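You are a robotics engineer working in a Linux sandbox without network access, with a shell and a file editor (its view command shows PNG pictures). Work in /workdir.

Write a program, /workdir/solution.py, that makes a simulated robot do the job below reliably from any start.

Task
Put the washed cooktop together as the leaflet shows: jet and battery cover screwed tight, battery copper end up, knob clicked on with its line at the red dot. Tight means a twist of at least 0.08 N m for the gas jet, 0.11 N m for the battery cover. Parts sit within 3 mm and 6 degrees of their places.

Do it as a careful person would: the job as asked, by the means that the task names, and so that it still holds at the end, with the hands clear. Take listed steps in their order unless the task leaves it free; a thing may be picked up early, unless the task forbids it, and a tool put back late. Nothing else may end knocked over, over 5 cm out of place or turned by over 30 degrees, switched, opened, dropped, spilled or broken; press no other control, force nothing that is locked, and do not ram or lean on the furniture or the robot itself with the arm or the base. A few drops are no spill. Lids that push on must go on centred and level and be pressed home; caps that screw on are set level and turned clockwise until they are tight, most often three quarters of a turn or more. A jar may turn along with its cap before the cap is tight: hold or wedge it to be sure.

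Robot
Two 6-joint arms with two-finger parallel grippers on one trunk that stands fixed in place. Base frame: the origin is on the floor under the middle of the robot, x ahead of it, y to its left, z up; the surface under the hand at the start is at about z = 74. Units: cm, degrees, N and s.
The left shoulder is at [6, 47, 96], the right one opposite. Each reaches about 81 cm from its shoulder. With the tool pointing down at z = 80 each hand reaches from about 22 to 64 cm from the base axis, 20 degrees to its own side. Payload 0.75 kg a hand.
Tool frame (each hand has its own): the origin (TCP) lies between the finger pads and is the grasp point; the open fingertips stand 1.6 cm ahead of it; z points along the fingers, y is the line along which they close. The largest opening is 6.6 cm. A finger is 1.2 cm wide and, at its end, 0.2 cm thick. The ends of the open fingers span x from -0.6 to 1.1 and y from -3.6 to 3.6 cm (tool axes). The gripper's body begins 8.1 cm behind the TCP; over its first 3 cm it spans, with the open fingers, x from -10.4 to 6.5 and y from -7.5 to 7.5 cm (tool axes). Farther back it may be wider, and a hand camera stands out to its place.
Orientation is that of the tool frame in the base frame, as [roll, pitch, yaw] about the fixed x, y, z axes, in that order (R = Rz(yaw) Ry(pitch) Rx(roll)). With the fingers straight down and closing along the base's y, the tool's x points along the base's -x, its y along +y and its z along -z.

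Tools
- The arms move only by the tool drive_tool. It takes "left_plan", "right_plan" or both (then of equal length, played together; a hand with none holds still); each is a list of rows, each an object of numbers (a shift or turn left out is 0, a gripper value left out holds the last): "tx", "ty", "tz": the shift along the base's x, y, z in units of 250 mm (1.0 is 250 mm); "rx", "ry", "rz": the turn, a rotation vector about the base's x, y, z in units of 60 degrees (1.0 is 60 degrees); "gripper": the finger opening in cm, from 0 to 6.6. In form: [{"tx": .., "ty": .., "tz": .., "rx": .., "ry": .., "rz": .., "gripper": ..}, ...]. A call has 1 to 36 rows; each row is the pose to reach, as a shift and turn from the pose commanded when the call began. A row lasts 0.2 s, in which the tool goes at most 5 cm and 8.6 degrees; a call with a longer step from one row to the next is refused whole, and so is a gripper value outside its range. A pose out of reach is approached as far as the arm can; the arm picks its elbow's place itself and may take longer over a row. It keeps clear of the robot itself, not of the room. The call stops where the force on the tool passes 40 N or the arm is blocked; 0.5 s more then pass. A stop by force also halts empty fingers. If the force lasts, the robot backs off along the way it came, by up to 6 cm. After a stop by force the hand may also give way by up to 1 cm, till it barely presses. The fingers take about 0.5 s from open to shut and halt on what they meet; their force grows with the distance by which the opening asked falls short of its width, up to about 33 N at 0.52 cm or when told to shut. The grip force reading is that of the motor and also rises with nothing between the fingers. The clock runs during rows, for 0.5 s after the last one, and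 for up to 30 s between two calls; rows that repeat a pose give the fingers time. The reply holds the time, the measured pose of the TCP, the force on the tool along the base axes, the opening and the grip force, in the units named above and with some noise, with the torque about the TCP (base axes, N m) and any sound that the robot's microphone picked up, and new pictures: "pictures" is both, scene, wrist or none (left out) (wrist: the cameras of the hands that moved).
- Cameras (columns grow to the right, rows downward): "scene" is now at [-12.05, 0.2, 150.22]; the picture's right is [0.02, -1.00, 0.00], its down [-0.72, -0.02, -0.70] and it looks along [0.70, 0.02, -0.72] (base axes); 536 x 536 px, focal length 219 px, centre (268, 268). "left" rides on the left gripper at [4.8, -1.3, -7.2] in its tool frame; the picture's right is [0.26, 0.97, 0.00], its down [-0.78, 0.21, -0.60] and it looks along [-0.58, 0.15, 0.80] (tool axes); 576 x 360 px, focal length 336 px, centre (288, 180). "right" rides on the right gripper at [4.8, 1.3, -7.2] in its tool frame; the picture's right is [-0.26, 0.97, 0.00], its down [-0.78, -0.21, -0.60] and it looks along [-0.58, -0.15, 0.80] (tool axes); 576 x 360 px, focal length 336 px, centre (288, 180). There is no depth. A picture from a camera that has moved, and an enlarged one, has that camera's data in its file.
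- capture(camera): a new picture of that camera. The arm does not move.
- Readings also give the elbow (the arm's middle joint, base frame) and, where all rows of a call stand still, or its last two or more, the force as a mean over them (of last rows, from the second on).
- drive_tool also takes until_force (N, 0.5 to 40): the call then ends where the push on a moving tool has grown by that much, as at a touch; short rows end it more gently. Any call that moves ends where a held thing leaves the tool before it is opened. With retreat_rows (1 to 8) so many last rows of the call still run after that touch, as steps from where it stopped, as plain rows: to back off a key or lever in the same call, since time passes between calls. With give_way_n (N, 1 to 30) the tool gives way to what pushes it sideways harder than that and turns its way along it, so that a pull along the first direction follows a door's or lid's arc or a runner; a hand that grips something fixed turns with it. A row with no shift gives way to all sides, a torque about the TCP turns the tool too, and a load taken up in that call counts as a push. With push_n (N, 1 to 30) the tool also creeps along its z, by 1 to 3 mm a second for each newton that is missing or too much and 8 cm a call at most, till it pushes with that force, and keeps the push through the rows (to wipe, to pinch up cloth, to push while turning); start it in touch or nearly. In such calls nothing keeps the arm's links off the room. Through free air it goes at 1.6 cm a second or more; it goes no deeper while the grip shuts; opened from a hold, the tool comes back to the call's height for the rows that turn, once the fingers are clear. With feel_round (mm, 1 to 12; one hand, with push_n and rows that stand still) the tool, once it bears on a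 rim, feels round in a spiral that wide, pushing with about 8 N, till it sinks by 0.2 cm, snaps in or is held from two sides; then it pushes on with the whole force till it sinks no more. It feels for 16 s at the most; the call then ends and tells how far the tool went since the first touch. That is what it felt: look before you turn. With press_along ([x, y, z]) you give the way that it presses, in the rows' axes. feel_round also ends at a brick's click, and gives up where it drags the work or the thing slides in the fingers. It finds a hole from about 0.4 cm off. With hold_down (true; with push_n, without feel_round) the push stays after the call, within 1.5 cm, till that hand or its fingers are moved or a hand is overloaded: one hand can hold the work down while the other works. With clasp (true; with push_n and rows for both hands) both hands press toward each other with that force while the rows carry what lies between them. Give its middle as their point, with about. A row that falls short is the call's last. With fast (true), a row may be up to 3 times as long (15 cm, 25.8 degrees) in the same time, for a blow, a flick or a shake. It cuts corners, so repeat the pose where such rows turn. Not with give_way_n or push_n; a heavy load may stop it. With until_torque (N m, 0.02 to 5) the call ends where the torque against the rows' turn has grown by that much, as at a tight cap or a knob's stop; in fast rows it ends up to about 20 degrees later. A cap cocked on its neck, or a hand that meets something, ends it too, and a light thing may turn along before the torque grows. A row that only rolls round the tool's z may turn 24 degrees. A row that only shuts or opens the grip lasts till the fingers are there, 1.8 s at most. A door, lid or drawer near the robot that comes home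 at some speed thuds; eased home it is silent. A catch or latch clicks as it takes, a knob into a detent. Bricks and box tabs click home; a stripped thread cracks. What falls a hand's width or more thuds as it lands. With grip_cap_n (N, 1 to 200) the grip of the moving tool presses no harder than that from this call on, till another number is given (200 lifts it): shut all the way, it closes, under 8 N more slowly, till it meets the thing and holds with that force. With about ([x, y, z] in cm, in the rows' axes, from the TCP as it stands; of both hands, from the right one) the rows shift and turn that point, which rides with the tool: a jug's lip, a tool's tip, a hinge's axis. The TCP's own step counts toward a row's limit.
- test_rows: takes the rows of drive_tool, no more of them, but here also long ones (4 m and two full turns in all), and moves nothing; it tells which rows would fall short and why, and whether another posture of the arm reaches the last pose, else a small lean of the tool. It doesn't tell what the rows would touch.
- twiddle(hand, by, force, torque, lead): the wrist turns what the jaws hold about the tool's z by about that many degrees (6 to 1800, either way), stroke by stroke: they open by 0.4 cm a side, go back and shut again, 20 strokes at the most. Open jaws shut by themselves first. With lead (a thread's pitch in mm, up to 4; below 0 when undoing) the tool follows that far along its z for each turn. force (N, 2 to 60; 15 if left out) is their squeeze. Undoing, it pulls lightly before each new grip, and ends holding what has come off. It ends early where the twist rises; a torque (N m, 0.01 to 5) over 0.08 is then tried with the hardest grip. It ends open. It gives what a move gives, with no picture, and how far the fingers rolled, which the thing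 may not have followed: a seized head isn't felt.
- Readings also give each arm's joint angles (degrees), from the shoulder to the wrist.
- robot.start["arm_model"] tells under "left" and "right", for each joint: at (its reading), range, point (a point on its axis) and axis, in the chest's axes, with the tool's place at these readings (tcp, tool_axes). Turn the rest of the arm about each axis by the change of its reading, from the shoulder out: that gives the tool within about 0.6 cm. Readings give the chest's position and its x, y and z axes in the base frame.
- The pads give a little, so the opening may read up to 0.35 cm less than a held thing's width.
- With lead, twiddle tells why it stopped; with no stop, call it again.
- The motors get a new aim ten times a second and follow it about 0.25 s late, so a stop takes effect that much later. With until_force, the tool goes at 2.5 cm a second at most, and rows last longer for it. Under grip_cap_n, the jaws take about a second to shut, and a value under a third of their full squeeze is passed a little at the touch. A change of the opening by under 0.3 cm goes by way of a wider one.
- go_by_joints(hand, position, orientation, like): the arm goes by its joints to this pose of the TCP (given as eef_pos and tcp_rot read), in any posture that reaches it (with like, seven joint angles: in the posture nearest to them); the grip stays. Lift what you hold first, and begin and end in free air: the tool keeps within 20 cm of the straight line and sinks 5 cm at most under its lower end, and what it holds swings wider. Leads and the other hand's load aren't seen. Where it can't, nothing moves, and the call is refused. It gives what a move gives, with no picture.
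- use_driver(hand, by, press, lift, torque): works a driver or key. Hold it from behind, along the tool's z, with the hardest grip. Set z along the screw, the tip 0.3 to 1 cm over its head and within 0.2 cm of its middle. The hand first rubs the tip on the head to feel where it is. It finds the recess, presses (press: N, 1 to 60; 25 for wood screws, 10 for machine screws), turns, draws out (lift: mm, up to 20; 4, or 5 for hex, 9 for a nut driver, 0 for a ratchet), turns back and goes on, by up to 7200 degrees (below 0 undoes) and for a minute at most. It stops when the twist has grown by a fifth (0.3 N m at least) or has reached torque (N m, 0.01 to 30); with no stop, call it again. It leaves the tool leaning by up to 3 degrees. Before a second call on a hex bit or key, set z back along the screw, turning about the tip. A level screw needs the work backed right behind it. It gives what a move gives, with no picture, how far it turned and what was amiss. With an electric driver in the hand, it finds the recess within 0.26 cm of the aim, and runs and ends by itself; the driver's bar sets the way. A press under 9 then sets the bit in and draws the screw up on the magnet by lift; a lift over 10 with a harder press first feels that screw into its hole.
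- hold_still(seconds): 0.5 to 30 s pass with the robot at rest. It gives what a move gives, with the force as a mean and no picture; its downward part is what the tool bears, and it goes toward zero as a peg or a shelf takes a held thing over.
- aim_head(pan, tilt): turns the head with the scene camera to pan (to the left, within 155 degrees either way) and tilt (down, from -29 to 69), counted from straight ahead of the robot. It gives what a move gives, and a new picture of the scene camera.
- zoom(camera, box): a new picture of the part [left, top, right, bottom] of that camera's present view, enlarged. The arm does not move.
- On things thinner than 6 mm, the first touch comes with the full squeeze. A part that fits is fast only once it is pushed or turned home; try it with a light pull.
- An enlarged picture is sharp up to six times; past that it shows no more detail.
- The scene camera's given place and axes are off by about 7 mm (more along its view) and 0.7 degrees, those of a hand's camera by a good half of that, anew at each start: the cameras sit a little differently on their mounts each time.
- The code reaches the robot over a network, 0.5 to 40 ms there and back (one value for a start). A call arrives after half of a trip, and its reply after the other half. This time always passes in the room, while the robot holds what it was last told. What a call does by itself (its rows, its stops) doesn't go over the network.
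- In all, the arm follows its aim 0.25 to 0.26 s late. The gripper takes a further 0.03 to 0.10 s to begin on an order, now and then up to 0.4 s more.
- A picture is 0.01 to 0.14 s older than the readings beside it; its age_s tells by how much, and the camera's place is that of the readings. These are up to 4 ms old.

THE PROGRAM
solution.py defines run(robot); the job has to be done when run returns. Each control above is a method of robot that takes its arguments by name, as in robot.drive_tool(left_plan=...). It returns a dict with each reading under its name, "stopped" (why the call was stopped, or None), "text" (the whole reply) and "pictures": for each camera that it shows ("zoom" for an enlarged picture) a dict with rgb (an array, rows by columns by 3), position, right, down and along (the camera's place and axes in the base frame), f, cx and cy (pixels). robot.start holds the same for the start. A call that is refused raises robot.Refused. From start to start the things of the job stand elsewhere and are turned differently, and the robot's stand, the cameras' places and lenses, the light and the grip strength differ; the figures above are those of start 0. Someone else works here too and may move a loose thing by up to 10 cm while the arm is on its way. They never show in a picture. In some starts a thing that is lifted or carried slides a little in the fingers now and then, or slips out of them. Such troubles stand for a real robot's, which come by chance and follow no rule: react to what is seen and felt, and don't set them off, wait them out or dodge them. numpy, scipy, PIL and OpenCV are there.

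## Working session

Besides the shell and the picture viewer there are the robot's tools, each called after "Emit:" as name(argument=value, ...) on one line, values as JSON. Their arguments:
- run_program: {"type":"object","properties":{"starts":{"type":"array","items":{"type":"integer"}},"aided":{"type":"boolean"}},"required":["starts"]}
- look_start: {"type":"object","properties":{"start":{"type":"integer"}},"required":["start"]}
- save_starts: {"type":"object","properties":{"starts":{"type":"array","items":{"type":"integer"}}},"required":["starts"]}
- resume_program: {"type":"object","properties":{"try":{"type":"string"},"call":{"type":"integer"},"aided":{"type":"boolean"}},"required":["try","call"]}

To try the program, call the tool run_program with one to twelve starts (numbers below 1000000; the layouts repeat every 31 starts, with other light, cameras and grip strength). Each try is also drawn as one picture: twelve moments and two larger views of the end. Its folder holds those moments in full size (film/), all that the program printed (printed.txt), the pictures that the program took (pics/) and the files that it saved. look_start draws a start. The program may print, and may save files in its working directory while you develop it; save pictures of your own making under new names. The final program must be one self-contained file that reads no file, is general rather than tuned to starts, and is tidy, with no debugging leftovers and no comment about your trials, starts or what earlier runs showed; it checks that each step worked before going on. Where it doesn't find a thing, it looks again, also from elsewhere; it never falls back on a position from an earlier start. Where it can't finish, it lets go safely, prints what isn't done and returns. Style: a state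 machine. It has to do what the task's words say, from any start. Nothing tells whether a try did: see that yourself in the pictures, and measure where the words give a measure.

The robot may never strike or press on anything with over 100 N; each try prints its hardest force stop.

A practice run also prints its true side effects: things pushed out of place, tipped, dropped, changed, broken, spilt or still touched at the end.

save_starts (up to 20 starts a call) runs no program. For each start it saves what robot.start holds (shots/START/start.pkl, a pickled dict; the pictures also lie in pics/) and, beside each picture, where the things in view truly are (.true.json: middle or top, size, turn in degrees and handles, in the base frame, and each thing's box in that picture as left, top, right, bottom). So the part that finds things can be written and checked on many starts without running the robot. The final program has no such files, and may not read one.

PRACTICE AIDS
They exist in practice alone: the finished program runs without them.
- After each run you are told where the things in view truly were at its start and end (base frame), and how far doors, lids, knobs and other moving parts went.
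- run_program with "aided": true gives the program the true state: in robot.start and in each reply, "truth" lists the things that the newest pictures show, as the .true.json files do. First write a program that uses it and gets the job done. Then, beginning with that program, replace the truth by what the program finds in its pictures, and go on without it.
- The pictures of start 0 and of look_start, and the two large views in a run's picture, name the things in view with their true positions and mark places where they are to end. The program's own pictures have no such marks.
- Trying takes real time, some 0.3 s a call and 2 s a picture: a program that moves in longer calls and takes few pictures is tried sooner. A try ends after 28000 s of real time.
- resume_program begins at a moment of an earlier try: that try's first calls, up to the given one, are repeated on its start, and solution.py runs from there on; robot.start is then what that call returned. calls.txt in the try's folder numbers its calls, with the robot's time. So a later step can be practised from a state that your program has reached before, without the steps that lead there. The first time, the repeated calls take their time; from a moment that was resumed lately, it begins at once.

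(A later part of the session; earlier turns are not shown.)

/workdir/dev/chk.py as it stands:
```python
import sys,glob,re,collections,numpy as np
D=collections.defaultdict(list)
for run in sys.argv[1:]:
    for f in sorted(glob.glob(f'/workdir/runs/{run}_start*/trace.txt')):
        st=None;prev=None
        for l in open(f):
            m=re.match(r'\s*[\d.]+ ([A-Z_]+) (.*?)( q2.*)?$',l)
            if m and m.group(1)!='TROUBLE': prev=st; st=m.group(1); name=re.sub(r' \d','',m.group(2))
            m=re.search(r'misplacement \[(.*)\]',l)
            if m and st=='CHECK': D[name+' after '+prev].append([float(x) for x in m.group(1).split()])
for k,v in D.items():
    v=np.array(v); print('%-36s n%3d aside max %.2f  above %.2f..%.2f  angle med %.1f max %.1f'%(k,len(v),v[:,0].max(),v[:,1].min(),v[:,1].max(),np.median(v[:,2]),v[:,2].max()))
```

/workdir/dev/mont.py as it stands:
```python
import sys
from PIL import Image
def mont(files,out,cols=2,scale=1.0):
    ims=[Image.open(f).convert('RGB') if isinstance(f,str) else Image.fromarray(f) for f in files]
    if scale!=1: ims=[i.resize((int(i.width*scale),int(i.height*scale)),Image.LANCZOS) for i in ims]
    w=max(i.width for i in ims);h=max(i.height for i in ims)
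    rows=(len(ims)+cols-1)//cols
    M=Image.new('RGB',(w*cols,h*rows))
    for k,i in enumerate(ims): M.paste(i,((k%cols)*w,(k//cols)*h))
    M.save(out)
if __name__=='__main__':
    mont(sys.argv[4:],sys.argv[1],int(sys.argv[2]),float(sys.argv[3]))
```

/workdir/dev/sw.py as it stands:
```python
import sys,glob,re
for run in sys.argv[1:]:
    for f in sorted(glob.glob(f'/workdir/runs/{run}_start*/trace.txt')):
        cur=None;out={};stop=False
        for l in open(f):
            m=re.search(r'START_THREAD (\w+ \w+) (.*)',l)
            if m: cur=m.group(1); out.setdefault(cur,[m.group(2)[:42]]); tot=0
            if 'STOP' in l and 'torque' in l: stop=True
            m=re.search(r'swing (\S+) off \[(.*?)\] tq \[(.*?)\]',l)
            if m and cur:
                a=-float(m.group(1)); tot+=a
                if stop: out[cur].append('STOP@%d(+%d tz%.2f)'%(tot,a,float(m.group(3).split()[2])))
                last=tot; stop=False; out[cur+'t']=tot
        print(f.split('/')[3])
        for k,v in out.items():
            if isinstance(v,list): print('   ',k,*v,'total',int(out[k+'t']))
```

Emit:
run_program(starts=[99,101,102,104,105,107,108,109,110,111,112,113])

```text
start 99: the program ran to its end; ended at 1699 s after 1042 calls; force stops 0; side effects: none; picture: runs/024_start99/film.png
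truly, at the start (base frame, cm): single-burner cooktop middle [50.5, -1.7, 78.3], turned -92.0 degrees; drip guard middle [54.4, 36.7, 75.2], turned -166.0 degrees; burner cup middle [42.0, 21.4, 76.3], turned 73.0 degrees; flame ring middle [56.7, 22.6, 75.1], turned 87.0 degrees; burner crown middle [38.2, 33.9, 75.9], turned 159.0 degrees; burner cap middle [54.4, -35.4, 75.3], turned -107.0 degrees; pan support finger middle [41.9, -25.8, 78.6], turned -89.0 degrees; pan support finger middle [47.9, -25.7, 78.6], turned -89.0 degrees; pan support finger middle [53.9, -25.6, 78.6], turned -89.0 degrees; pan support finger middle [42.2, -38.8, 78.6], turned -89.0 degrees; pan support finger middle [48.2, -38.7, 78.6], turned -89.0 degrees; igniter battery middle [48.2, -44.4, 76.9], turned -76.0 degrees; gas jet middle [58.9, -41.3, 75.4], turned -17.0 degrees; battery cover middle [34.2, 48.8, 75.3], turned -88.0 degrees; gas knob middle [65.2, -36.0, 75.8], turned -55.0 degrees; cream parts tray middle [52.6, -32.4, 75.7], turned -89.0 degrees
truly, at the end (base frame, cm): single-burner cooktop middle [50.5, -1.7, 78.3], turned -92.0 degrees; drip guard middle [53.0, -1.8, 81.6], turned -179.0 degrees; burner cup middle [53.0, -1.7, 82.7], turned 147.0 degrees; flame ring middle [53.0, -1.7, 84.7], turned 105.0 degrees; burner cap middle [52.9, -1.8, 87.0], turned -179.0 degrees; pan support finger middle [60.0, -2.0, 84.9], turned -2.0 degrees; pan support finger middle [47.5, 2.6, 84.9], turned 142.0 degrees; pan support finger middle [47.3, -5.7, 84.9], turned -146.0 degrees; pan support finger middle [55.4, 4.8, 84.9], turned 70.0 degrees; pan support finger middle [55.0, -8.4, 84.9], turned -74.0 degrees; battery cover middle [39.0, 5.9, 82.2], turned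 -40.0 degrees; gas knob middle [38.8, -8.1, 82.2], turned -89.0 degrees; cream parts tray middle [52.3, -32.6, 75.7], turned -89.0 degrees; cream parts tray middle [49.6, 29.0, 74.8], turned -90.0 degrees

start 101: the program ran to its end; ended at 1744 s after 1046 calls; force stops 0; side effects: none; picture: runs/024_start101/film.png
truly, at the start (base frame, cm): single-burner cooktop middle [42.1, -1.5, 78.3], turned -90.0 degrees; drip guard middle [45.3, 36.8, 75.2], turned -90.0 degrees; burner cup middle [42.5, 18.5, 76.3], turned 87.0 degrees; flame ring middle [50.4, 20.9, 75.1], turned -90.0 degrees; burner crown middle [29.2, 27.3, 75.9], turned -109.0 degrees; burner cap middle [52.2, -19.0, 75.3], turned -77.0 degrees; pan support finger middle [29.1, -25.1, 78.6], turned -90.0 degrees; pan support finger middle [35.1, -25.1, 78.6], turned -90.0 degrees; pan support finger middle [41.1, -25.1, 78.6], turned -90.0 degrees; pan support finger middle [29.1, -38.1, 78.6], turned -90.0 degrees; pan support finger middle [35.1, -38.1, 78.6], turned -90.0 degrees; igniter battery middle [38.9, -45.1, 76.9], turned -136.0 degrees; gas jet middle [57.3, -51.7, 75.0], turned -15.0 degrees; battery cover middle [33.7, 38.0, 75.7], turned -135.0 degrees; gas knob middle [44.0, -34.0, 75.8], turned -116.0 degrees; cream parts tray middle [39.6, -32.0, 75.7], turned -90.0 degrees
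truly, at the end (base frame, cm): single-burner cooktop middle [42.0, -1.4, 78.3], turned -90.0 degrees; drip guard middle [44.5, -1.4, 81.6], turned -86.0 degrees; burner cup middle [44.6, -1.4, 82.7], turned 55.0 degrees; flame ring middle [44.6, -1.4, 84.7], turned -139.0 degrees; burner cap middle [44.5, -1.4, 87.0], turned -109.0 degrees; pan support finger middle [51.5, -1.5, 84.9], turned 0.0 degrees; pan support finger middle [46.7, -8.1, 84.9], turned -72.0 degrees; pan support finger middle [38.9, -5.5, 84.9], turned -144.0 degrees; pan support finger middle [46.8, 5.2, 84.9], turned 72.0 degrees; pan support finger middle [39.0, 2.7, 84.9], turned 144.0 degrees; battery cover middle [30.3, 5.9, 82.2], turned 178.0 degrees; gas knob middle [30.5, -8.1, 82.2], turned -91.0 degrees; cream parts tray middle [39.6, -32.0, 75.7], turned -90.0 degrees; cream parts tray middle [41.4, 30.0, 74.8], turned -90.0 degrees

start 102: the program ran to its end; ended at 1722 s after 1024 calls; force stops 0; side effects: none; picture: runs/024_start102/film.png
truly, at the start (base frame, cm): single-burner cooktop middle [47.5, -1.6, 78.3], turned -89.0 degrees; drip guard middle [50.6, 34.5, 75.2], turned -90.0 degrees; burner cup middle [55.4, 20.3, 76.3], turned 47.0 degrees; flame ring middle [32.3, 51.1, 74.7], turned 82.0 degrees; burner crown middle [33.0, 20.8, 75.9], turned 81.0 degrees; burner cap middle [66.1, -39.0, 74.9], turned -24.0 degrees; pan support finger middle [34.1, -25.1, 78.6], turned -90.0 degrees; pan support finger middle [40.1, -25.1, 78.6], turned -90.0 degrees; pan support finger middle [46.1, -25.1, 78.6], turned -90.0 degrees; pan support finger middle [34.1, -38.1, 78.6], turned -90.0 degrees; pan support finger middle [40.1, -38.1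, 78.6], turned -90.0 degrees; igniter battery middle [44.9, -34.6, 76.9], turned -108.0 degrees; gas jet middle [62.3, -50.5, 75.0], turned -170.0 degrees; battery cover middle [39.5, 39.0, 75.7], turned 134.0 degrees; gas knob middle [50.5, -30.6, 75.8], turned 7.0 degrees; cream parts tray middle [44.6, -32.0, 75.7], turned -90.0 degrees
truly, at the end (base frame, cm): single-burner cooktop middle [47.4, -1.7, 78.3], turned -89.0 degrees; drip guard middle [49.9, -1.5, 81.6], turned 180.0 degrees; burner cup middle [50.0, -1.7, 82.7], turned 7.0 degrees; flame ring middle [49.9, -1.7, 84.7], turned -127.0 degrees; burner cap middle [50.0, -1.7, 87.0], turned 18.0 degrees; pan support finger middle [44.2, 2.4, 84.9], turned 145.0 degrees; pan support finger middle [56.9, -1.5, 84.9], turned 1.0 degrees; pan support finger middle [44.4, -5.8, 84.9], turned -143.0 degrees; pan support finger middle [52.2, -8.2, 84.9], turned -71.0 degrees; pan support finger middle [52.0, 5.0, 84.9], turned 73.0 degrees; battery cover middle [35.5, 5.3, 82.2], turned 146.0 degrees; gas knob middle [36.0, -8.7, 82.2], turned -89.0 degrees; cream parts tray middle [44.6, -32.1, 75.7], turned -90.0 degrees; cream parts tray middle [44.6, 29.0, 74.8], turned -90.0 degrees
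choose: the knob is not where it was

start 104: the program ran to its end; ended at 1597 s after 648 calls; force stops 0; side effects: none; picture: runs/024_start104/film.png
truly, at the start (base frame, cm): single-burner cooktop middle [45.5, -6.1, 78.3], turned -91.0 degrees; drip guard middle [56.0, 33.2, 75.2], turned -15.0 degrees; burner cup middle [40.0, 37.3, 76.3], turned 121.0 degrees; flame ring middle [49.6, 16.7, 75.1], turned 157.0 degrees; burner crown middle [37.1, 23.0, 75.9], turned -74.0 degrees; burner cap middle [61.6, -23.4, 75.8], turned 46.0 degrees; pan support finger middle [36.8, -32.6, 78.6], turned -85.0 degrees; pan support finger middle [42.8, -32.0, 78.6], turned -85.0 degrees; pan support finger middle [48.7, -31.5, 78.6], turned -85.0 degrees; pan support finger middle [37.9, -45.5, 78.6], turned -85.0 degrees; pan support finger middle [43.9, -45.0, 78.6], turned -85.0 degrees; igniter battery middle [47.1, -49.1, 76.9], turned -52.0 degrees; gas jet middle [52.4, -48.8, 75.4], turned 29.0 degrees; battery cover middle [33.0, 29.5, 75.7], turned 170.0 degrees; gas knob middle [60.9, -40.4, 75.8], turned -19.0 degrees; cream parts tray middle [47.9, -38.5, 75.7], turned -85.0 degrees
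truly, at the end (base frame, cm): single-burner cooktop middle [45.5, -6.2, 78.3], turned -91.0 degrees; drip guard middle [48.1, -6.1, 81.6], turned -5.0 degrees; burner cup middle [48.0, -6.2, 82.7], turned -89.0 degrees; flame ring middle [48.0, -6.1, 84.7], turned -171.0 degrees; burner crown middle [47.9, -6.1, 85.3], turned 58.0 degrees; burner cap middle [61.6, -23.4, 75.8], turned 46.0 degrees; pan support finger middle [36.8, -32.6, 78.6], turned -85.0 degrees; pan support finger middle [42.8, -32.0, 78.6], turned -85.0 degrees; pan support finger middle [48.7, -31.5, 78.6], turned -85.0 degrees; pan support finger middle [37.9, -45.5, 78.6], turned -85.0 degrees; pan support finger middle [43.9, -45.0, 78.6], turned -85.0 degrees; igniter battery middle [47.1, -49.1, 76.9], turned -52.0 degrees; battery cover middle [33.0, 29.5, 75.7], turned 170.0 degrees; gas knob middle [60.9, -40.4, 75.8], turned -19.0 degrees; cream parts tray middle [47.9, -38.5, 75.7], turned -85.0 degrees; cream parts tray middle [46.7, 27.6, 74.8], turned -99.0 degrees
pick: the gas jet is not where it was
choose: the burner cap is not where it was
choose: the burner cap is not where it was
choose: the burner cap is not where it was
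choose: the burner cap is not where it was
choose: the burner cap is not where it was
choose: the burner cap is not where it was
choose: the burner cap is not where it was
choose: the burner cap is not where it was
choose: the burner cap is not where it was
Not done: burner cap, pan support 1, pan support 2, pan support 5, pan support 3, pan support 4, battery, knob, battery cover

start 105: the program ran to its end; ended at 1644 s after 994 calls; force stops 0; side effects: none; picture: runs/024_start105/film.png
truly, at the start (base frame, cm): single-burner cooktop middle [41.7, -2.0, 78.3], turned -91.0 degrees; drip guard middle [47.2, 35.3, 75.2], turned -84.0 degrees; burner cup middle [30.7, 21.1, 76.3], turned -165.0 degrees; flame ring middle [43.2, 22.8, 75.1], turned -94.0 degrees; burner crown middle [29.2, 28.9, 75.9], turned -129.0 degrees; burner cap middle [39.1, -51.0, 74.9], turned 38.0 degrees; pan support finger middle [29.1, -25.1, 78.6], turned -90.0 degrees; pan support finger middle [35.1, -25.1, 78.6], turned -90.0 degrees; pan support finger middle [41.1, -25.1, 78.6], turned -90.0 degrees; pan support finger middle [29.1, -38.1, 78.6], turned -90.0 degrees; pan support finger middle [35.1, -38.1, 78.6], turned -90.0 degrees; igniter battery middle [44.4, -40.6, 76.9], turned -126.0 degrees; gas jet middle [53.8, -51.5, 75.0], turned 62.0 degrees; battery cover middle [36.3, 32.1, 75.7], turned -163.0 degrees; gas knob middle [46.8, -30.7, 75.8], turned -112.0 degrees; cream parts tray middle [39.6, -32.0, 75.7], turned -90.0 degrees
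truly, at the end (base frame, cm): single-burner cooktop middle [41.6, -2.2, 78.3], turned -91.0 degrees; drip guard middle [44.1, -2.3, 81.6], turned 170.0 degrees; burner cup middle [44.2, -2.2, 82.7], turned -103.0 degrees; flame ring middle [44.2, -2.3, 84.7], turned -92.0 degrees; burner crown middle [44.2, -2.2, 85.3], turned 47.0 degrees; burner cap middle [44.2, -2.3, 87.0], turned 29.0 degrees; pan support finger middle [51.2, -2.4, 84.9], turned -1.0 degrees; pan support finger middle [46.2, -8.9, 84.9], turned -73.0 degrees; pan support finger middle [38.5, -6.2, 84.9], turned -145.0 degrees; pan support finger middle [46.5, 4.4, 84.9], turned 71.0 degrees; pan support finger middle [38.7, 2.0, 84.9], turned 143.0 degrees; battery cover middle [30.1, 5.3, 82.2], turned -135.0 degrees; gas knob middle [30.1, -8.7, 82.2], turned -92.0 degrees; cream parts tray middle [39.6, -31.9, 75.7], turned -90.0 degrees; cream parts tray middle [41.4, 31.0, 74.8], turned -84.0 degrees

start 107: the program ran to its end; ended at 1761 s after 1005 calls; force stops 0; side effects: none; picture: runs/024_start107/film.png
truly, at the start (base frame, cm): single-burner cooktop middle [42.1, -1.5, 78.3], turned -90.0 degrees; drip guard middle [44.8, 35.0, 75.2], turned -89.0 degrees; burner cup middle [29.1, 18.9, 76.3], turned -162.0 degrees; flame ring middle [45.4, 18.8, 75.1], turned -169.0 degrees; burner crown middle [31.0, 27.3, 75.9], turned -145.0 degrees; burner cap middle [62.8, -47.1, 74.9], turned -87.0 degrees; pan support finger middle [29.1, -25.1, 78.6], turned -90.0 degrees; pan support finger middle [35.1, -25.1, 78.6], turned -90.0 degrees; pan support finger middle [41.1, -25.1, 78.6], turned -90.0 degrees; pan support finger middle [29.1, -38.1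, 78.6], turned -90.0 degrees; pan support finger middle [35.1, -38.1, 78.6], turned -90.0 degrees; igniter battery middle [41.5, -44.0, 76.9], turned 113.0 degrees; gas jet middle [43.7, -35.9, 75.4], turned 33.0 degrees; battery cover middle [36.1, 20.7, 75.7], turned 111.0 degrees; gas knob middle [52.1, -33.4, 75.8], turned -66.0 degrees; cream parts tray middle [39.6, -32.0, 75.7], turned -90.0 degrees
truly, at the end (base frame, cm): single-burner cooktop middle [42.0, -1.7, 78.3], turned -91.0 degrees; drip guard middle [44.5, -1.7, 81.6], turned -65.0 degrees; burner cup middle [44.5, -1.8, 82.7], turned -105.0 degrees; flame ring middle [44.5, -1.8, 84.7], turned 160.0 degrees; burner crown middle [44.6, -1.7, 85.3], turned -6.0 degrees; burner cap middle [44.6, -1.7, 87.0], turned -54.0 degrees; pan support finger middle [51.5, -1.8, 84.9], turned -1.0 degrees; pan support finger middle [46.6, -8.4, 84.9], turned -73.0 degrees; pan support finger middle [38.9, -5.8, 84.9], turned -145.0 degrees; pan support finger middle [46.8, 4.9, 84.9], turned 71.0 degrees; pan support finger middle [39.0, 2.5, 84.9], turned 143.0 degrees; battery cover middle [30.3, 5.7, 82.2], turned 157.0 degrees; gas knob middle [30.5, -8.3, 82.2], turned -91.0 degrees; cream parts tray middle [39.6, -32.0, 75.7], turned -90.0 degrees; cream parts tray middle [38.9, 29.4, 74.8], turned -89.0 degrees

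start 108: the program ran to its end; ended at 1750 s after 1016 calls; force stops 0; side effects: none; picture: runs/024_start108/film.png
truly, at the start (base frame, cm): single-burner cooktop middle [50.4, -1.8, 78.3], turned -92.0 degrees; drip guard middle [56.2, 37.1, 75.2], turned -49.0 degrees; burner cup middle [40.8, 23.0, 76.3], turned -93.0 degrees; flame ring middle [55.5, 17.3, 75.1], turned -126.0 degrees; burner crown middle [40.2, 38.2, 75.9], turned 107.0 degrees; burner cap middle [64.3, -22.4, 75.4], turned -98.0 degrees; pan support finger middle [39.1, -25.1, 78.6], turned -90.0 degrees; pan support finger middle [45.1, -25.1, 78.6], turned -90.0 degrees; pan support finger middle [51.1, -25.1, 78.6], turned -90.0 degrees; pan support finger middle [39.1, -38.1, 78.6], turned -90.0 degrees; pan support finger middle [45.1, -38.1, 78.6], turned -90.0 degrees; igniter battery middle [55.6, -38.8, 76.9], turned -89.0 degrees; gas jet middle [69.3, -40.2, 75.0], turned -131.0 degrees; battery cover middle [40.2, 47.5, 75.3], turned 161.0 degrees; gas knob middle [62.9, -35.1, 75.8], turned -32.0 degrees; cream parts tray middle [49.6, -32.0, 75.7], turned -90.0 degrees
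truly, at the end (base frame, cm): single-burner cooktop middle [50.4, -1.8, 78.3], turned -92.0 degrees; drip guard middle [53.0, -1.9, 81.6], turned -74.0 degrees; burner cup middle [52.9, -1.8, 82.7], turned -4.0 degrees; flame ring middle [52.9, -1.8, 84.7], turned -109.0 degrees; burner cap middle [52.9, -1.9, 87.0], turned 119.0 degrees; pan support finger middle [47.5, 2.4, 84.9], turned 142.0 degrees; pan support finger middle [47.2, -5.8, 84.9], turned -146.0 degrees; pan support finger middle [55.3, 4.6, 84.9], turned 70.0 degrees; pan support finger middle [54.8, -8.7, 84.9], turned -74.0 degrees; battery cover middle [38.9, 5.8, 82.2], turned 114.0 degrees; gas knob middle [38.7, -8.2, 82.2], turned -92.0 degrees; cream parts tray middle [48.9, -32.3, 75.7], turned -90.0 degrees; cream parts tray middle [49.6, 29.1, 74.8], turned -90.0 degrees
insert: the pan support 2 does not go in

start 109: the program ran to its end; ended at 2002 s after 1160 calls; force stops 0; side effects: none; picture: runs/024_start109/film.png
truly, at the start (base frame, cm): single-burner cooktop middle [52.1, -1.5, 78.3], turned -90.0 degrees; drip guard middle [48.8, 35.1, 75.2], turned 90.0 degrees; burner cup middle [44.6, 22.4, 76.3], turned 5.0 degrees; flame ring middle [61.8, 23.8, 75.1], turned -72.0 degrees; burner crown middle [50.1, 48.4, 75.5], turned 7.0 degrees; burner cap middle [63.3, -25.8, 75.3], turned 88.0 degrees; pan support finger middle [39.1, -25.1, 78.6], turned -90.0 degrees; pan support finger middle [45.1, -25.1, 78.6], turned -90.0 degrees; pan support finger middle [51.1, -25.1, 78.6], turned -90.0 degrees; pan support finger middle [39.1, -38.1, 78.6], turned -90.0 degrees; pan support finger middle [45.1, -38.1, 78.6], turned -90.0 degrees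; igniter battery middle [48.9, -41.7, 76.9], turned 85.0 degrees; gas jet middle [56.6, -50.7, 75.0], turned -34.0 degrees; battery cover middle [35.2, 47.1, 75.3], turned 86.0 degrees; gas knob middle [56.4, -31.5, 75.8], turned -29.0 degrees; cream parts tray middle [49.6, -32.0, 75.7], turned -90.0 degrees
truly, at the end (base frame, cm): single-burner cooktop middle [52.0, -1.5, 78.3], turned -90.0 degrees; drip guard middle [54.4, -1.6, 81.6], turned -48.0 degrees; burner cup middle [54.6, -1.5, 82.7], turned 80.0 degrees; flame ring middle [54.6, -1.5, 84.7], turned -124.0 degrees; burner crown middle [54.6, -1.5, 85.3], turned 59.0 degrees; burner cap middle [54.6, -1.6, 87.0], turned 146.0 degrees; pan support finger middle [61.5, -1.5, 84.9], turned 0.0 degrees; pan support finger middle [48.9, 2.6, 84.9], turned 144.0 degrees; pan support finger middle [48.9, -5.6, 84.9], turned -144.0 degrees; pan support finger middle [56.7, 5.1, 84.9], turned 72.0 degrees; pan support finger middle [56.7, -8.2, 84.9], turned -72.0 degrees; battery cover middle [40.3, 5.7, 82.2], turned 161.0 degrees; gas knob middle [40.5, -8.3, 82.2], turned -89.0 degrees; cream parts tray middle [49.5, -32.1, 75.7], turned -90.0 degrees; cream parts tray middle [49.6, 29.0, 74.8], turned -90.0 degrees
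The gas jet could not be felt to be tight.
pick: the right arm was stopped: stopped in row 11 (right hand): the held thing left the tool; the commanded pose is now the measured one

start 110: the program ran to its end; ended at 1900 s after 1132 calls; force stops 0; side effects: none; picture: runs/024_start110/film.png
truly, at the start (base frame, cm): single-burner cooktop middle [52.1, -1.5, 78.3], turned -90.0 degrees; drip guard middle [56.9, 32.2, 75.2], turned 163.0 degrees; burner cup middle [36.5, 20.3, 76.3], turned -169.0 degrees; flame ring middle [55.0, 16.8, 75.1], turned 48.0 degrees; burner crown middle [35.9, 40.2, 75.9], turned -35.0 degrees; burner cap middle [68.2, -18.6, 74.9], turned 127.0 degrees; pan support finger middle [39.1, -25.1, 78.6], turned -90.0 degrees; pan support finger middle [45.1, -25.1, 78.6], turned -90.0 degrees; pan support finger middle [51.1, -25.1, 78.6], turned -90.0 degrees; pan support finger middle [39.1, -38.1, 78.6], turned -90.0 degrees; pan support finger middle [45.1, -38.1, 78.6], turned -90.0 degrees; igniter battery middle [45.9, -43.8, 76.9], turned 28.0 degrees; gas jet middle [58.8, -39.2, 75.4], turned 134.0 degrees; battery cover middle [43.0, 36.4, 75.7], turned 114.0 degrees; gas knob middle [56.2, -33.7, 75.8], turned 6.0 degrees; cream parts tray middle [49.6, -32.0, 75.7], turned -90.0 degrees
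truly, at the end (base frame, cm): single-burner cooktop middle [52.0, -1.5, 78.3], turned -90.0 degrees; drip guard middle [54.4, -1.5, 81.6], turned 159.0 degrees; burner cup middle [54.6, -1.5, 82.7], turned -58.0 degrees; flame ring middle [54.6, -1.6, 84.7], turned 67.0 degrees; burner crown middle [54.5, -1.5, 85.3], turned 77.0 degrees; burner cap middle [54.5, -1.6, 87.0], turned 127.0 degrees; pan support finger middle [61.5, -1.6, 84.9], turned 0.0 degrees; pan support finger middle [48.9, 2.6, 84.9], turned 144.0 degrees; pan support finger middle [48.9, -5.6, 84.9], turned -144.0 degrees; pan support finger middle [56.7, 5.1, 84.9], turned 72.0 degrees; pan support finger middle [56.6, -8.2, 84.9], turned -72.0 degrees; battery cover middle [40.3, 5.7, 82.2], turned 137.0 degrees; gas knob middle [40.5, -8.3, 82.2], turned -91.0 degrees; cream parts tray middle [48.4, -32.5, 75.7], turned -89.0 degrees; cream parts tray middle [49.3, 28.7, 74.8], turned -91.0 degrees
pick: the fingers meet something on their way to the burner cap
pick: the fingers meet something on their way to the burner cap

start 111: the program ran to its end; ended at 1661 s after 995 calls; force stops 0; side effects: none; picture: runs/024_start111/film.png
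truly, at the start (base frame, cm): single-burner cooktop middle [42.8, -1.3, 78.3], turned -91.0 degrees; drip guard middle [45.6, 34.5, 75.2], turned -90.0 degrees; burner cup middle [33.8, 17.5, 76.3], turned 104.0 degrees; flame ring middle [48.8, 21.1, 75.1], turned 77.0 degrees; burner crown middle [26.1, 39.6, 75.9], turned 167.0 degrees; burner cap middle [46.1, -43.7, 75.3], turned 47.0 degrees; pan support finger middle [27.7, -25.2, 78.6], turned -92.0 degrees; pan support finger middle [33.7, -25.4, 78.6], turned -92.0 degrees; pan support finger middle [39.7, -25.6, 78.6], turned -92.0 degrees; pan support finger middle [27.3, -38.2, 78.6], turned -92.0 degrees; pan support finger middle [33.3, -38.4, 78.6], turned -92.0 degrees; igniter battery middle [42.4, -34.3, 76.9], turned -145.0 degrees; gas jet middle [50.4, -37.2, 75.4], turned -141.0 degrees; battery cover middle [33.7, 35.9, 75.7], turned 25.0 degrees; gas knob middle [59.7, -27.6, 75.4], turned -141.0 degrees; cream parts tray middle [38.0, -32.4, 75.7], turned -92.0 degrees
truly, at the end (base frame, cm): single-burner cooktop middle [42.8, -1.2, 78.3], turned -92.0 degrees; drip guard middle [45.2, -1.2, 81.6], turned 176.0 degrees; burner cup middle [45.4, -1.2, 82.7], turned 140.0 degrees; flame ring middle [45.4, -1.1, 84.7], turned 75.0 degrees; burner cap middle [45.3, -1.2, 87.0], turned 42.0 degrees; pan support finger middle [47.3, -7.9, 84.9], turned -74.0 degrees; pan support finger middle [39.6, -5.2, 84.9], turned -146.0 degrees; pan support finger middle [47.7, 5.3, 84.9], turned 70.0 degrees; pan support finger middle [39.9, 3.1, 84.9], turned 142.0 degrees; battery cover middle [31.3, 6.4, 82.2], turned 53.0 degrees; gas knob middle [31.1, -7.6, 82.2], turned -92.0 degrees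; cream parts tray middle [37.8, -32.5, 75.7], turned -92.0 degrees; cream parts tray middle [39.6, 29.0, 74.8], turned -90.0 degrees

start 112: the program ran to its end; ended at 1793 s after 1094 calls; force stops 0; side effects: none; picture: runs/024_start112/film.png
truly, at the start (base frame, cm): single-burner cooktop middle [47.1, -1.5, 78.3], turned -90.0 degrees; drip guard middle [52.1, 40.5, 75.2], turned 45.0 degrees; burner cup middle [36.3, 21.7, 76.3], turned 22.0 degrees; flame ring middle [58.0, 23.4, 75.1], turned -108.0 degrees; burner crown middle [49.1, 22.3, 75.9], turned 35.0 degrees; burner cap middle [56.0, -53.9, 74.9], turned -127.0 degrees; pan support finger middle [34.1, -25.1, 78.6], turned -90.0 degrees; pan support finger middle [40.1, -25.1, 78.6], turned -90.0 degrees; pan support finger middle [46.1, -25.1, 78.6], turned -90.0 degrees; pan support finger middle [34.1, -38.1, 78.6], turned -90.0 degrees; pan support finger middle [40.1, -38.1, 78.6], turned -90.0 degrees; igniter battery middle [45.1, -36.3, 76.9], turned 47.0 degrees; gas jet middle [69.9, -43.8, 75.0], turned -3.0 degrees; battery cover middle [36.0, 31.0, 75.7], turned 132.0 degrees; gas knob middle [57.9, -31.6, 75.8], turned -72.0 degrees; cream parts tray middle [44.6, -32.0, 75.7], turned -90.0 degrees
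truly, at the end (base frame, cm): single-burner cooktop middle [47.0, -1.6, 78.3], turned -90.0 degrees; drip guard middle [49.4, -1.5, 81.6], turned -28.0 degrees; burner cup middle [49.5, -1.6, 82.7], turned 125.0 degrees; flame ring middle [49.6, -1.6, 84.7], turned -139.0 degrees; burner crown middle [49.6, -1.7, 85.3], turned -24.0 degrees; burner cap middle [49.6, -1.6, 87.0], turned -92.0 degrees; pan support finger middle [43.9, 2.5, 84.9], turned 144.0 degrees; pan support finger middle [56.5, -1.6, 84.9], turned 0.0 degrees; pan support finger middle [43.9, -5.7, 84.9], turned -144.0 degrees; pan support finger middle [51.7, -8.2, 84.9], turned -72.0 degrees; pan support finger middle [51.7, 5.0, 84.9], turned 72.0 degrees; battery cover middle [35.3, 5.7, 82.2], turned 167.0 degrees; gas knob middle [35.5, -8.3, 82.2], turned -90.0 degrees; cream parts tray middle [44.5, -32.1, 75.7], turned -90.0 degrees; cream parts tray middle [47.6, 32.6, 74.8], turned -89.0 degrees
carry: the left arm was stopped: stopped in row 1 (left hand): the held thing left the tool; the commanded pose is now the measured one
pick: the right arm was stopped: stopped in row 8 (right hand): the held thing left the tool; the commanded pose is now the measured one

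start 113: the program ran to its end; ended at 1620 s after 972 calls; force stops 0; side effects: none; picture: runs/024_start113/film.png
truly, at the start (base frame, cm): single-burner cooktop middle [44.5, -6.2, 78.3], turned -92.0 degrees; drip guard middle [50.6, 29.5, 75.2], turned -90.0 degrees; burner cup middle [34.8, 17.5, 76.3], turned -171.0 degrees; flame ring middle [45.1, 17.1, 75.1], turned 169.0 degrees; burner crown middle [54.4, 10.6, 75.9], turned 75.0 degrees; burner cap middle [73.3, -39.0, 74.9], turned 173.0 degrees; pan support finger middle [34.1, -30.1, 78.6], turned -90.0 degrees; pan support finger middle [40.1, -30.1, 78.6], turned -90.0 degrees; pan support finger middle [46.1, -30.1, 78.6], turned -90.0 degrees; pan support finger middle [34.1, -43.1, 78.6], turned -90.0 degrees; pan support finger middle [40.1, -43.1, 78.6], turned -90.0 degrees; igniter battery middle [56.2, -58.1, 76.5], turned -165.0 degrees; gas jet middle [50.3, -45.6, 75.4], turned 36.0 degrees; battery cover middle [39.3, 30.2, 75.7], turned -122.0 degrees; gas knob middle [54.4, -34.7, 75.8], turned 39.0 degrees; cream parts tray middle [44.6, -37.0, 75.7], turned -90.0 degrees
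truly, at the end (base frame, cm): single-burner cooktop middle [44.5, -6.3, 78.3], turned -93.0 degrees; drip guard middle [47.1, -6.5, 81.6], turned 158.0 degrees; burner cup middle [47.1, -6.4, 82.7], turned -74.0 degrees; flame ring middle [47.0, -6.3, 84.7], turned -165.0 degrees; burner crown middle [47.0, -6.4, 85.3], turned 93.0 degrees; burner cap middle [47.0, -6.4, 87.0], turned -148.0 degrees; pan support finger middle [54.0, -6.7, 84.9], turned -3.0 degrees; pan support finger middle [49.5, 0.1, 84.9], turned 69.0 degrees; pan support finger middle [48.9, -13.1, 84.9], turned -75.0 degrees; pan support finger middle [41.6, -2.1, 84.9], turned 141.0 degrees; pan support finger middle [41.2, -10.3, 84.9], turned -147.0 degrees; battery cover middle [33.1, 1.4, 82.2], turned -58.0 degrees; gas knob middle [32.7, -12.6, 82.2], turned -93.0 degrees; cream parts tray middle [44.5, -37.0, 75.7], turned -90.0 degrees; cream parts tray middle [44.6, 24.0, 74.8], turned -90.0 degrees
```

```bash
cd /workdir; python3 dev/sw.py 024; python3 dev/chk.py 024; grep -v "  reg " runs/024_start104/trace.txt | grep -A60 "CHOOSE burner cap" | head -70 | cut -c1-220
```

```text
024_start101
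    gas jet q2=54 right str100 pinch0 lean17 az100 cos STOP@1104(+2 tz-0.11) STOP@1205(+1 tz-0.21) STOP@1306(+1 tz-0.19) STOP@1308(+2 tz-0.09) total 1308
    battery cover q2=91 left str120 pinch0 lean12 az0 cost0. STOP@715(+112 tz-0.18) STOP@719(+4 tz-0.23) total 719
024_start102
    gas jet q2=51 right str90 pinch0 lean29 az91 cost1 STOP@1106(+21 tz-0.17) STOP@1107(+1 tz-0.12) total 1107
    battery cover q2=78 left str120 pinch0 lean5 az1 cost0.8 STOP@717(+115 tz-0.17) STOP@719(+2 tz-0.17) total 719
024_start104
    gas jet q2=58 right str110 pinch0 lean23 az99 cost STOP@1158(+54 tz-0.06) STOP@1179(+20 tz-0.18) total 1179
024_start105
    gas jet q2=56 right str100 pinch0 lean17 az99 cost STOP@1200(+15 tz-0.09) STOP@1213(+13 tz-0.13) total 1213
    battery cover q2=86 left str120 pinch0 lean5 az0 cost0.7 STOP@720(+1 tz-0.03) STOP@722(+1 tz-0.19) total 722
024_start107
    gas jet q2=61 right str100 pinch0 lean23 az99 cost STOP@1558(+15 tz-0.16) STOP@1604(+46 tz-0.03) total 1604
    battery cover q2=87 left str120 pinch0 lean6 az8 cost0.8 STOP@734(+17 tz-0.14) STOP@753(+19 tz-0.16) total 753
024_start108
    gas jet q2=59 right str70 pinch0 lean36 az77 cost1 STOP@1095(+32 tz-0.21) STOP@1186(+1 tz-0.32) STOP@1189(+2 tz-0.23) total 1189
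    battery cover q2=77 left str120 pinch0 lean11 az7 cost0. STOP@723(+2 tz-0.18) STOP@725(+2 tz-0.18) total 725
024_start109
    gas jet q2=48 right str70 pinch0 lean35 az80 cost2 total 2166
    battery cover q2=71 left str120 pinch0 lean11 az10 cost0 STOP@730(+11 tz-0.17) STOP@747(+16 tz-0.18) total 747
024_start110
    gas jet q2=50 right str70 pinch0 lean42 az80 cost2 STOP@1091(+39 tz-0.06) STOP@1175(+14 tz-0.14) STOP@1186(+10 tz-0.03) total 1186
    battery cover q2=71 left str120 pinch0 lean12 az10 cost0 STOP@728(+7 tz-0.09) STOP@739(+10 tz-0.14) total 739
024_start111
    gas jet q2=53 right str100 pinch0 lean17 az98 cost STOP@1139(+34 tz-0.06) STOP@1141(+2 tz-0.09) total 1141
    battery cover q2=87 left str120 pinch0 lean6 az-1 cost0. STOP@716(+115 tz-0.02) STOP@718(+2 tz-0.18) total 718
024_start112
    gas jet q2=60 right str90 pinch0 lean35 az89 cost1 STOP@1189(+14 tz-0.14) STOP@1230(+41 tz-0.09) total 1230
    battery cover q2=79 left str120 pinch0 lean5 az9 cost0.8 STOP@729(+8 tz0.01) STOP@736(+7 tz-0.11) total 736
024_start113
    gas jet q2=53 right str120 pinch0 lean11 az108 cos total 1440
    battery cover q2=76 left str120 pinch0 lean12 az-1 cost0 STOP@732(+11 tz-0.22) STOP@742(+9 tz-0.14) total 742
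024_start99
    gas jet q2=50 right str70 pinch0 lean29 az77 cost1 STOP@1105(+42 tz-0.03) STOP@1119(+13 tz-0.14) total 1119
    battery cover q2=71 left str120 pinch0 lean5 az7 cost0.9 STOP@725(+4 tz-0.20) STOP@730(+4 tz-0.21) total 730
gas jet after START_THREAD           n 12 aside max 0.03  above 0.27..0.30  angle med 1.1 max 1.4
gas jet after TIGHTEN                n 12 aside max 0.06  above 0.00..0.03  angle med 0.8 max 2.0
drip guard after INSERT              n 12 aside max 0.17  above -0.05..0.06  angle med 0.7 max 1.3
burner cup after INSERT              n 12 aside max 0.15  above -0.01..0.01  angle med 0.3 max 0.8
flame ring after INSERT              n 12 aside max 0.22  above -0.00..0.02  angle med 0.2 max 0.5
burner crown after INSERT            n 12 aside max 0.15  above -0.01..0.02  angle med 0.3 max 0.7
burner cap after INSERT              n 11 aside max 0.10  above -0.06..-0.02  angle med 0.3 max 0.9
pan support after INSERT             n 56 aside max 0.25  above -0.11..0.06  angle med 1.8 max 2.3
battery after INSERT                 n 11 aside max 0.05  above 0.02..0.04  angle med 0.3 max 0.7
knob after CLICK                     n 11 aside max 0.05  above 0.01..0.07  angle med 0.7 max 1.7
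battery cover after START_THREAD     n 11 aside max 0.05  above 0.33..0.35  angle med 1.1 max 1.6
battery cover after TIGHTEN          n 11 aside max 0.08  above 0.00..0.02  angle med 1.1 max 1.2
 799.5 CHOOSE burner cap
 818.3   snap o025_choose_cap.jpg score 0.38 moved [-0.24  0.25  0.09  1.16 -1.73 -0.  ] at [ 62.72 -22.26  75.39] tilt 2.03
 818.3   snap o026_choose_cap.jpg score 0.37 moved [ 0.26  0.12  0.09  0.47 -3.28 -0.05] at [ 62.72 -22.26  75.39] tilt 1.97
 818.3   snap o027_choose_cap.jpg score 0.3 moved [-0.12 -0.14  0.09  1.44  1.47 -0.01] at [ 62.5  -22.36  75.43] tilt 179.49
 818.3   snap o028_choose_cap.jpg score 0.39 moved [ 0.01 -0.   -0.01 -0.28 -0.14 -0.12] at [ 62.66 -22.07  75.25] tilt 23.7
 818.3   snap o029_choose_cap.jpg score 0.26 moved [ 0.    0.01 -0.02 -0.35  0.94  0.32] at [ 62.58 -22.36  76.32] tilt 80.81
 818.3 TROUBLE the burner cap is not where it was
 818.3 RECOVER burner cap
 818.3 SURVEY burner cap
 825.9      search cap 0.38 [ 23.31 -53.73  75.02]
 825.9   sought ['cap', 'battery'] () got [] cpu 6.62
 839.5      search cap 0.45 [ 75.78 -22.74  75.02]
 839.5   sought ['cap', 'battery'] () got [] cpu 1.64
 845.0      search cap 0.43 [37.01  8.06 75.02]
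 845.0   sought ['cap', 'battery'] () got [] cpu 1.05
 848.9      search cap 0.41 [ 52.4  -47.01  75.42]
 848.9      search battery 0.58 [ 48.36 -48.27  76.9 ]
 848.9   sought ['cap', 'battery'] () got ['battery'] cpu 1.86
 853.4   sought ['cap'] () got [] cpu 1.65
 859.9   sought ['cap'] () got [] cpu 1.97
 864.4   sought ['cap'] () got [] cpu 1.33
 869.2      search cap 0.41 [ 56.73 -28.72  75.42]
 869.2   sought ['cap'] () got [] cpu 1.87
 873.6      search cap 0.41 [57.6   7.94 75.02]
 873.6   sought ['cap'] () got [] cpu 1.35
 873.6      search cap 0.45 [ 23.84 -52.36  75.9 ]
 873.6      search cap 0.32 [ 30.8  -36.88  75.9 ]
 873.6      search cap 0.32 [29.31 -9.87 75.9 ]
 873.6   sought ['cap'] (True, 0.56) got [] cpu 8.83
 873.6      search cap 0.45 [ 75.78 -22.74  75.02]
 873.6   sought ['cap'] (True, 0.56) got [] cpu 2.44
 873.6      search cap 0.43 [37.01  8.06 75.02]
 873.6   sought ['cap'] (True, 0.56) got [] cpu 1.47
 873.6      search cap 0.4 [ 52.4  -47.01  75.42]
 873.6   sought ['cap'] (True, 0.56) got [] cpu 2.52
 873.6   sought ['cap'] (True, 0.56) got [] cpu 2.12
 873.6   sought ['cap'] (True, 0.56) got [] cpu 2.89
 873.6   sought ['cap'] (True, 0.56) got [] cpu 1.84
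 873.6      search cap 0.41 [ 56.73 -28.72  75.42]
 873.6   sought ['cap'] (True, 0.56) got [] cpu 2.44
 873.6      search cap 0.41 [57.6   7.94 75.02]
 873.6   sought ['cap'] (True, 0.56) got [] cpu 2.06
 873.6      search cap 0.45 [ 23.84 -52.36  75.9 ]
 873.6      search cap 0.32 [ 30.8  -36.88  75.9 ]
 873.6      search cap 0.32 [29.31 -9.87 75.9 ]
 873.6   sought ['cap'] (True, 0.42) got ['cap'] cpu 9.39
 873.6   found [('support', [37.8, -31.9, 78.6], 0), ('support', [43.8, -31.3, 78.6], 0), ('support', [49.7, -30.6, 78.6], 0), ('support', [39.2, -44.8, 78.6], 0), ('support', [45.1, -44.2, 78.6], 0), ('cover', [33.1, 30
 873.6   cpu 58.62
 873.6 CHOOSE burner cap
 923.2   snap o030_choose_cap.jpg score 0.17 moved [ 1.06 -1.03 -0.   -0.08  3.17 -0.7 ] at [ 24.9  -53.38  75.95] tilt 86.82
 923.2   snap o031_choose_cap.jpg score 0.12 moved [ 0.   -0.02 -0.04 -0.87  0.45  0.01] at [ 24.19 -51.6   74.8 ] tilt 2.19
 923.2   snap o032_choose_cap.jpg score 0.11 moved [-0.02  0.   -0.01 -0.22 -1.06 -0.01] at [ 24.12 -51.65  74.89] tilt 173.29
 923.2   snap o033_choose_cap.jpg score 0.12 moved [-0.01 -0.01  0.01 -2.09  0.25 -0.11] at [ 24.19 -51.6   74.96] tilt 31.34
 923.2   snap o034_choose_cap.jpg score 0.16 moved [ 0.    0.    0.   -0.    0.02  0.01] at [ 24.94 -53.09  75.93] tilt 88.43
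 923.2 TROUBLE the burner cap is not where it was
 923.2 RECOVER burner cap
 923.2 SURVEY burner cap
 935.4      search cap 0.36 [ 23.58 -56.33  75.02]
 935.4   sought ['cap', 'battery'] () got [] cpu 7.36
 950.0      search cap 0.45 [ 76.17 -22.79  75.02]
 950.0   sought ['cap', 'battery'] () got [] cpu 1.79
 955.6      search cap 0.41 [42.99  8.01 75.02]
 955.6   sought ['cap', 'battery'] () got [] cpu 1.0
 959.5      search cap 0.42 [ 52.37 -47.03  75.42]
 959.5      search battery 0.6 [ 48.37 -48.26  76.9 ]
 959.5   sought ['cap', 'battery'] () got ['battery'] cpu 2.01
 964.1   sought ['cap'] () got [] cpu 1.75
 970.7   sought ['cap'] () got [] cpu 2.12
 975.4   sought ['cap'] () got [] cpu 1.53
 980.6      search cap 0.35 [ 83.01 -23.5   75.02]
```

View /workdir/runs/024_start111/film.png

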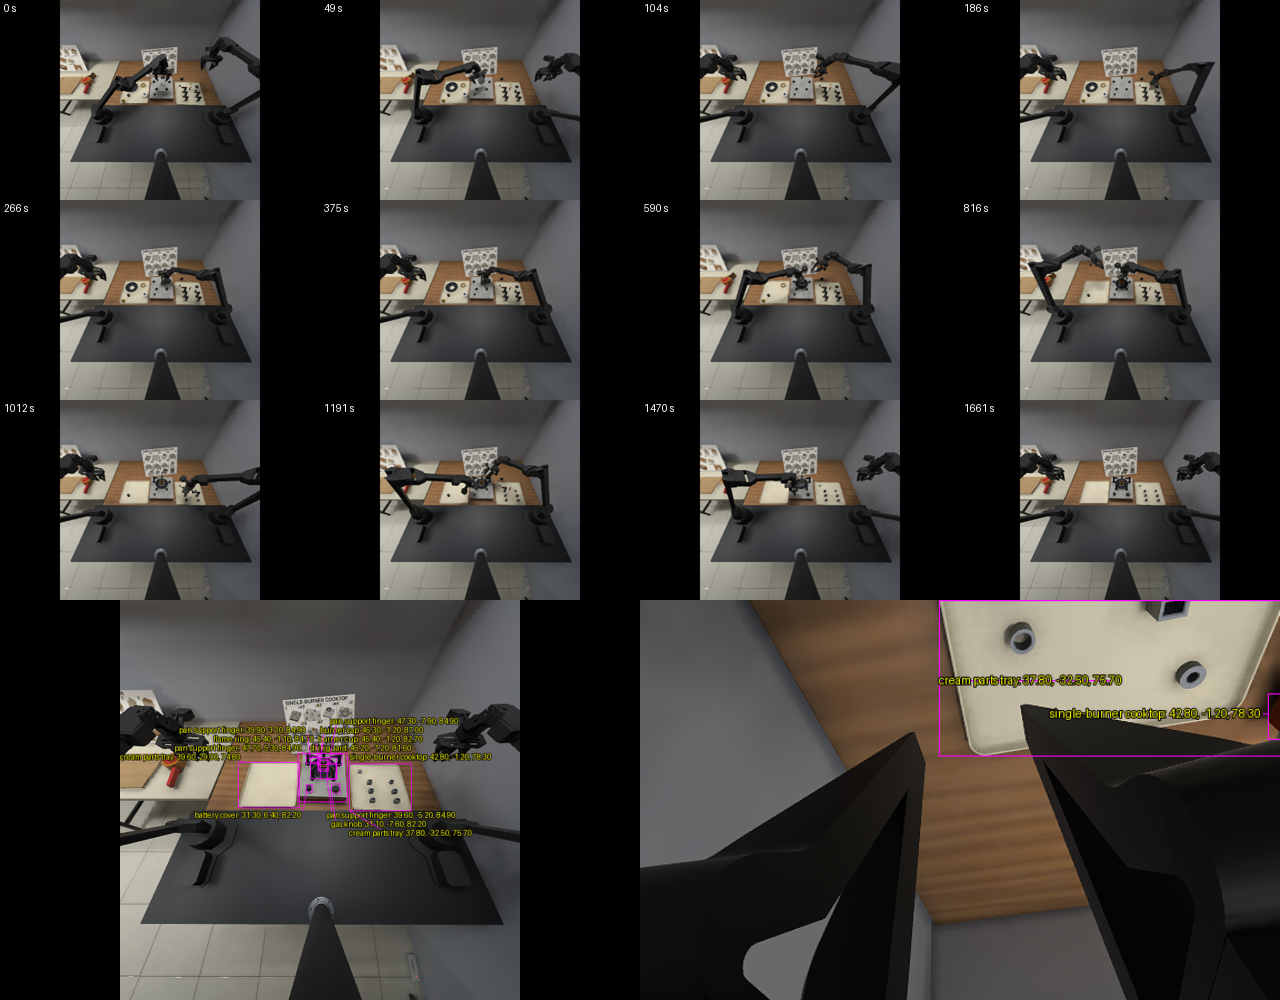

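```bash
cd /workdir; grep -h "check_support" runs/024_start111/trace.txt | cut -c1-150; ls runs/024_start111/*check_support*.jpg; ls runs/024_start104/*cap*.jpg | head -5; python3 dev/mont.py /tmp/m.jpg 1 1 runs/024_start104/o025_choose_cap.jpg runs/024_start104/o028_choose_cap.jpg $(ls runs/024_start111/*check_support*.jpg | tail -1); grep "found" runs/024_start104/trace.txt | head -3 | cut -c1-900
```

```text
 898.8   snap o032_check_support.jpg score 0.57 moved [ 0.    0.   -0.04 -0.17 -2.21 -0.  ] at [52.14 -1.85 84.92] tilt 1.82
 983.0   snap o036_check_support.jpg score 0.59 moved [ 0.05 -0.01 -0.01  2.03 -0.21  0.02] at [47.55  4.91 84.93] tilt 2.19
1061.9   snap o040_check_support.jpg score 0.63 moved [-0.01  0.01 -0.05 -0.18 -0.39  0.11] at [47.16 -8.41 84.98] tilt 0.4
1190.7   snap o045_check_support.jpg score 0.64 moved [ 0.08 -0.08 -0.04  0.91  1.17  0.16] at [39.75  2.62 84.99] tilt 1.5
1260.5   snap o049_check_support.jpg score 0.65 moved [-0.05 -0.02  0.03 -1.46  2.15  0.38] at [39.44 -5.53 84.97] tilt 2.15
runs/024_start111/o032_check_support.jpg
runs/024_start111/o036_check_support.jpg
runs/024_start111/o040_check_support.jpg
runs/024_start111/o045_check_support.jpg
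runs/024_start111/o049_check_support.jpg
runs/024_start104/o025_choose_cap.jpg
runs/024_start104/o026_choose_cap.jpg
runs/024_start104/o027_choose_cap.jpg
runs/024_start104/o028_choose_cap.jpg
runs/024_start104/o029_choose_cap.jpg
 162.9   found [('support', [37.8, -31.9, 78.6], 0), ('support', [43.8, -31.3, 78.6], 0), ('support', [49.7, -30.6, 78.6], 0), ('support', [39.2, -44.8, 78.6], 0), ('support', [45.2, -44.2, 78.6], 0), ('guard', [56.0, 34.1, 75.2], 0), ('cap', [63.0, -22.5, 75.3], 0), ('cover', [33.1, 30.1, 75.7], 0), ('knob', [62.1, -39.4, 75.8], 0), ('cup', [39.9, 38.0, 76.3], 0), ('crown', [37.3, 23.7, 75.9], 0), ('ring', [49.9, 17.6, 75.1], 0), ('jet', [53.7, -47.9, 75.4], 0), ('battery', [48.4, -48.3, 76.9], 0)] missing [] furn [('tray', [46.7, 28.4]), ('rack_tray', [48.9, -37.6]), ('leaflet', [69.9, -2.2]), ('wall', [63.6, -68.9])]
 214.9   found [('support', [37.8, -31.9, 78.6], 0), ('support', [43.8, -31.3, 78.6], 0), ('support', [49.7, -30.6, 78.6], 0), ('support', [39.2, -44.9, 78.6], 0), ('support', [45.2, -44.2, 78.6], 0), ('guard', [56.0, 34.1, 75.2], 0), ('cap', [63.0, -22.5, 75.3], 0), ('cover', [33.1, 30.1, 75.7], 0), ('knob', [62.1, -39.4, 75.8], 0), ('cup', [39.9, 38.0, 76.3], 0), ('crown', [37.3, 23.7, 75.9], 0), ('ring', [49.9, 17.5, 75.1], 0), ('jet', [61.3, -45.2, 75.4], 0), ('battery', [48.4, -48.3, 76.9], 0)] missing [] furn [('tray', [46.7, 28.4]), ('rack_tray', [48.9, -37.6]), ('leaflet', [69.9, -2.2]), ('wall', [63.3, -68.9])]
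 873.6   found [('support', [37.8, -31.9, 78.6], 0), ('support', [43.8, -31.3, 78.6], 0), ('support', [49.7, -30.6, 78.6], 0), ('support', [39.2, -44.8, 78.6], 0), ('support', [45.1, -44.2, 78.6], 0), ('cover', [33.1, 30.1, 75.7], 0), ('knob', [62.1, -39.4, 75.8], 0), ('battery', [48.4, -48.3, 76.9], 0), ('cap', [23.8, -52.4, 75.9], 90)] missing [] furn [('tray', [46.7, 28.4]), ('rack_tray', [48.9, -37.6]), ('leaflet', [69.9, -2.2]), ('wall', [63.4, -68.9])]
```

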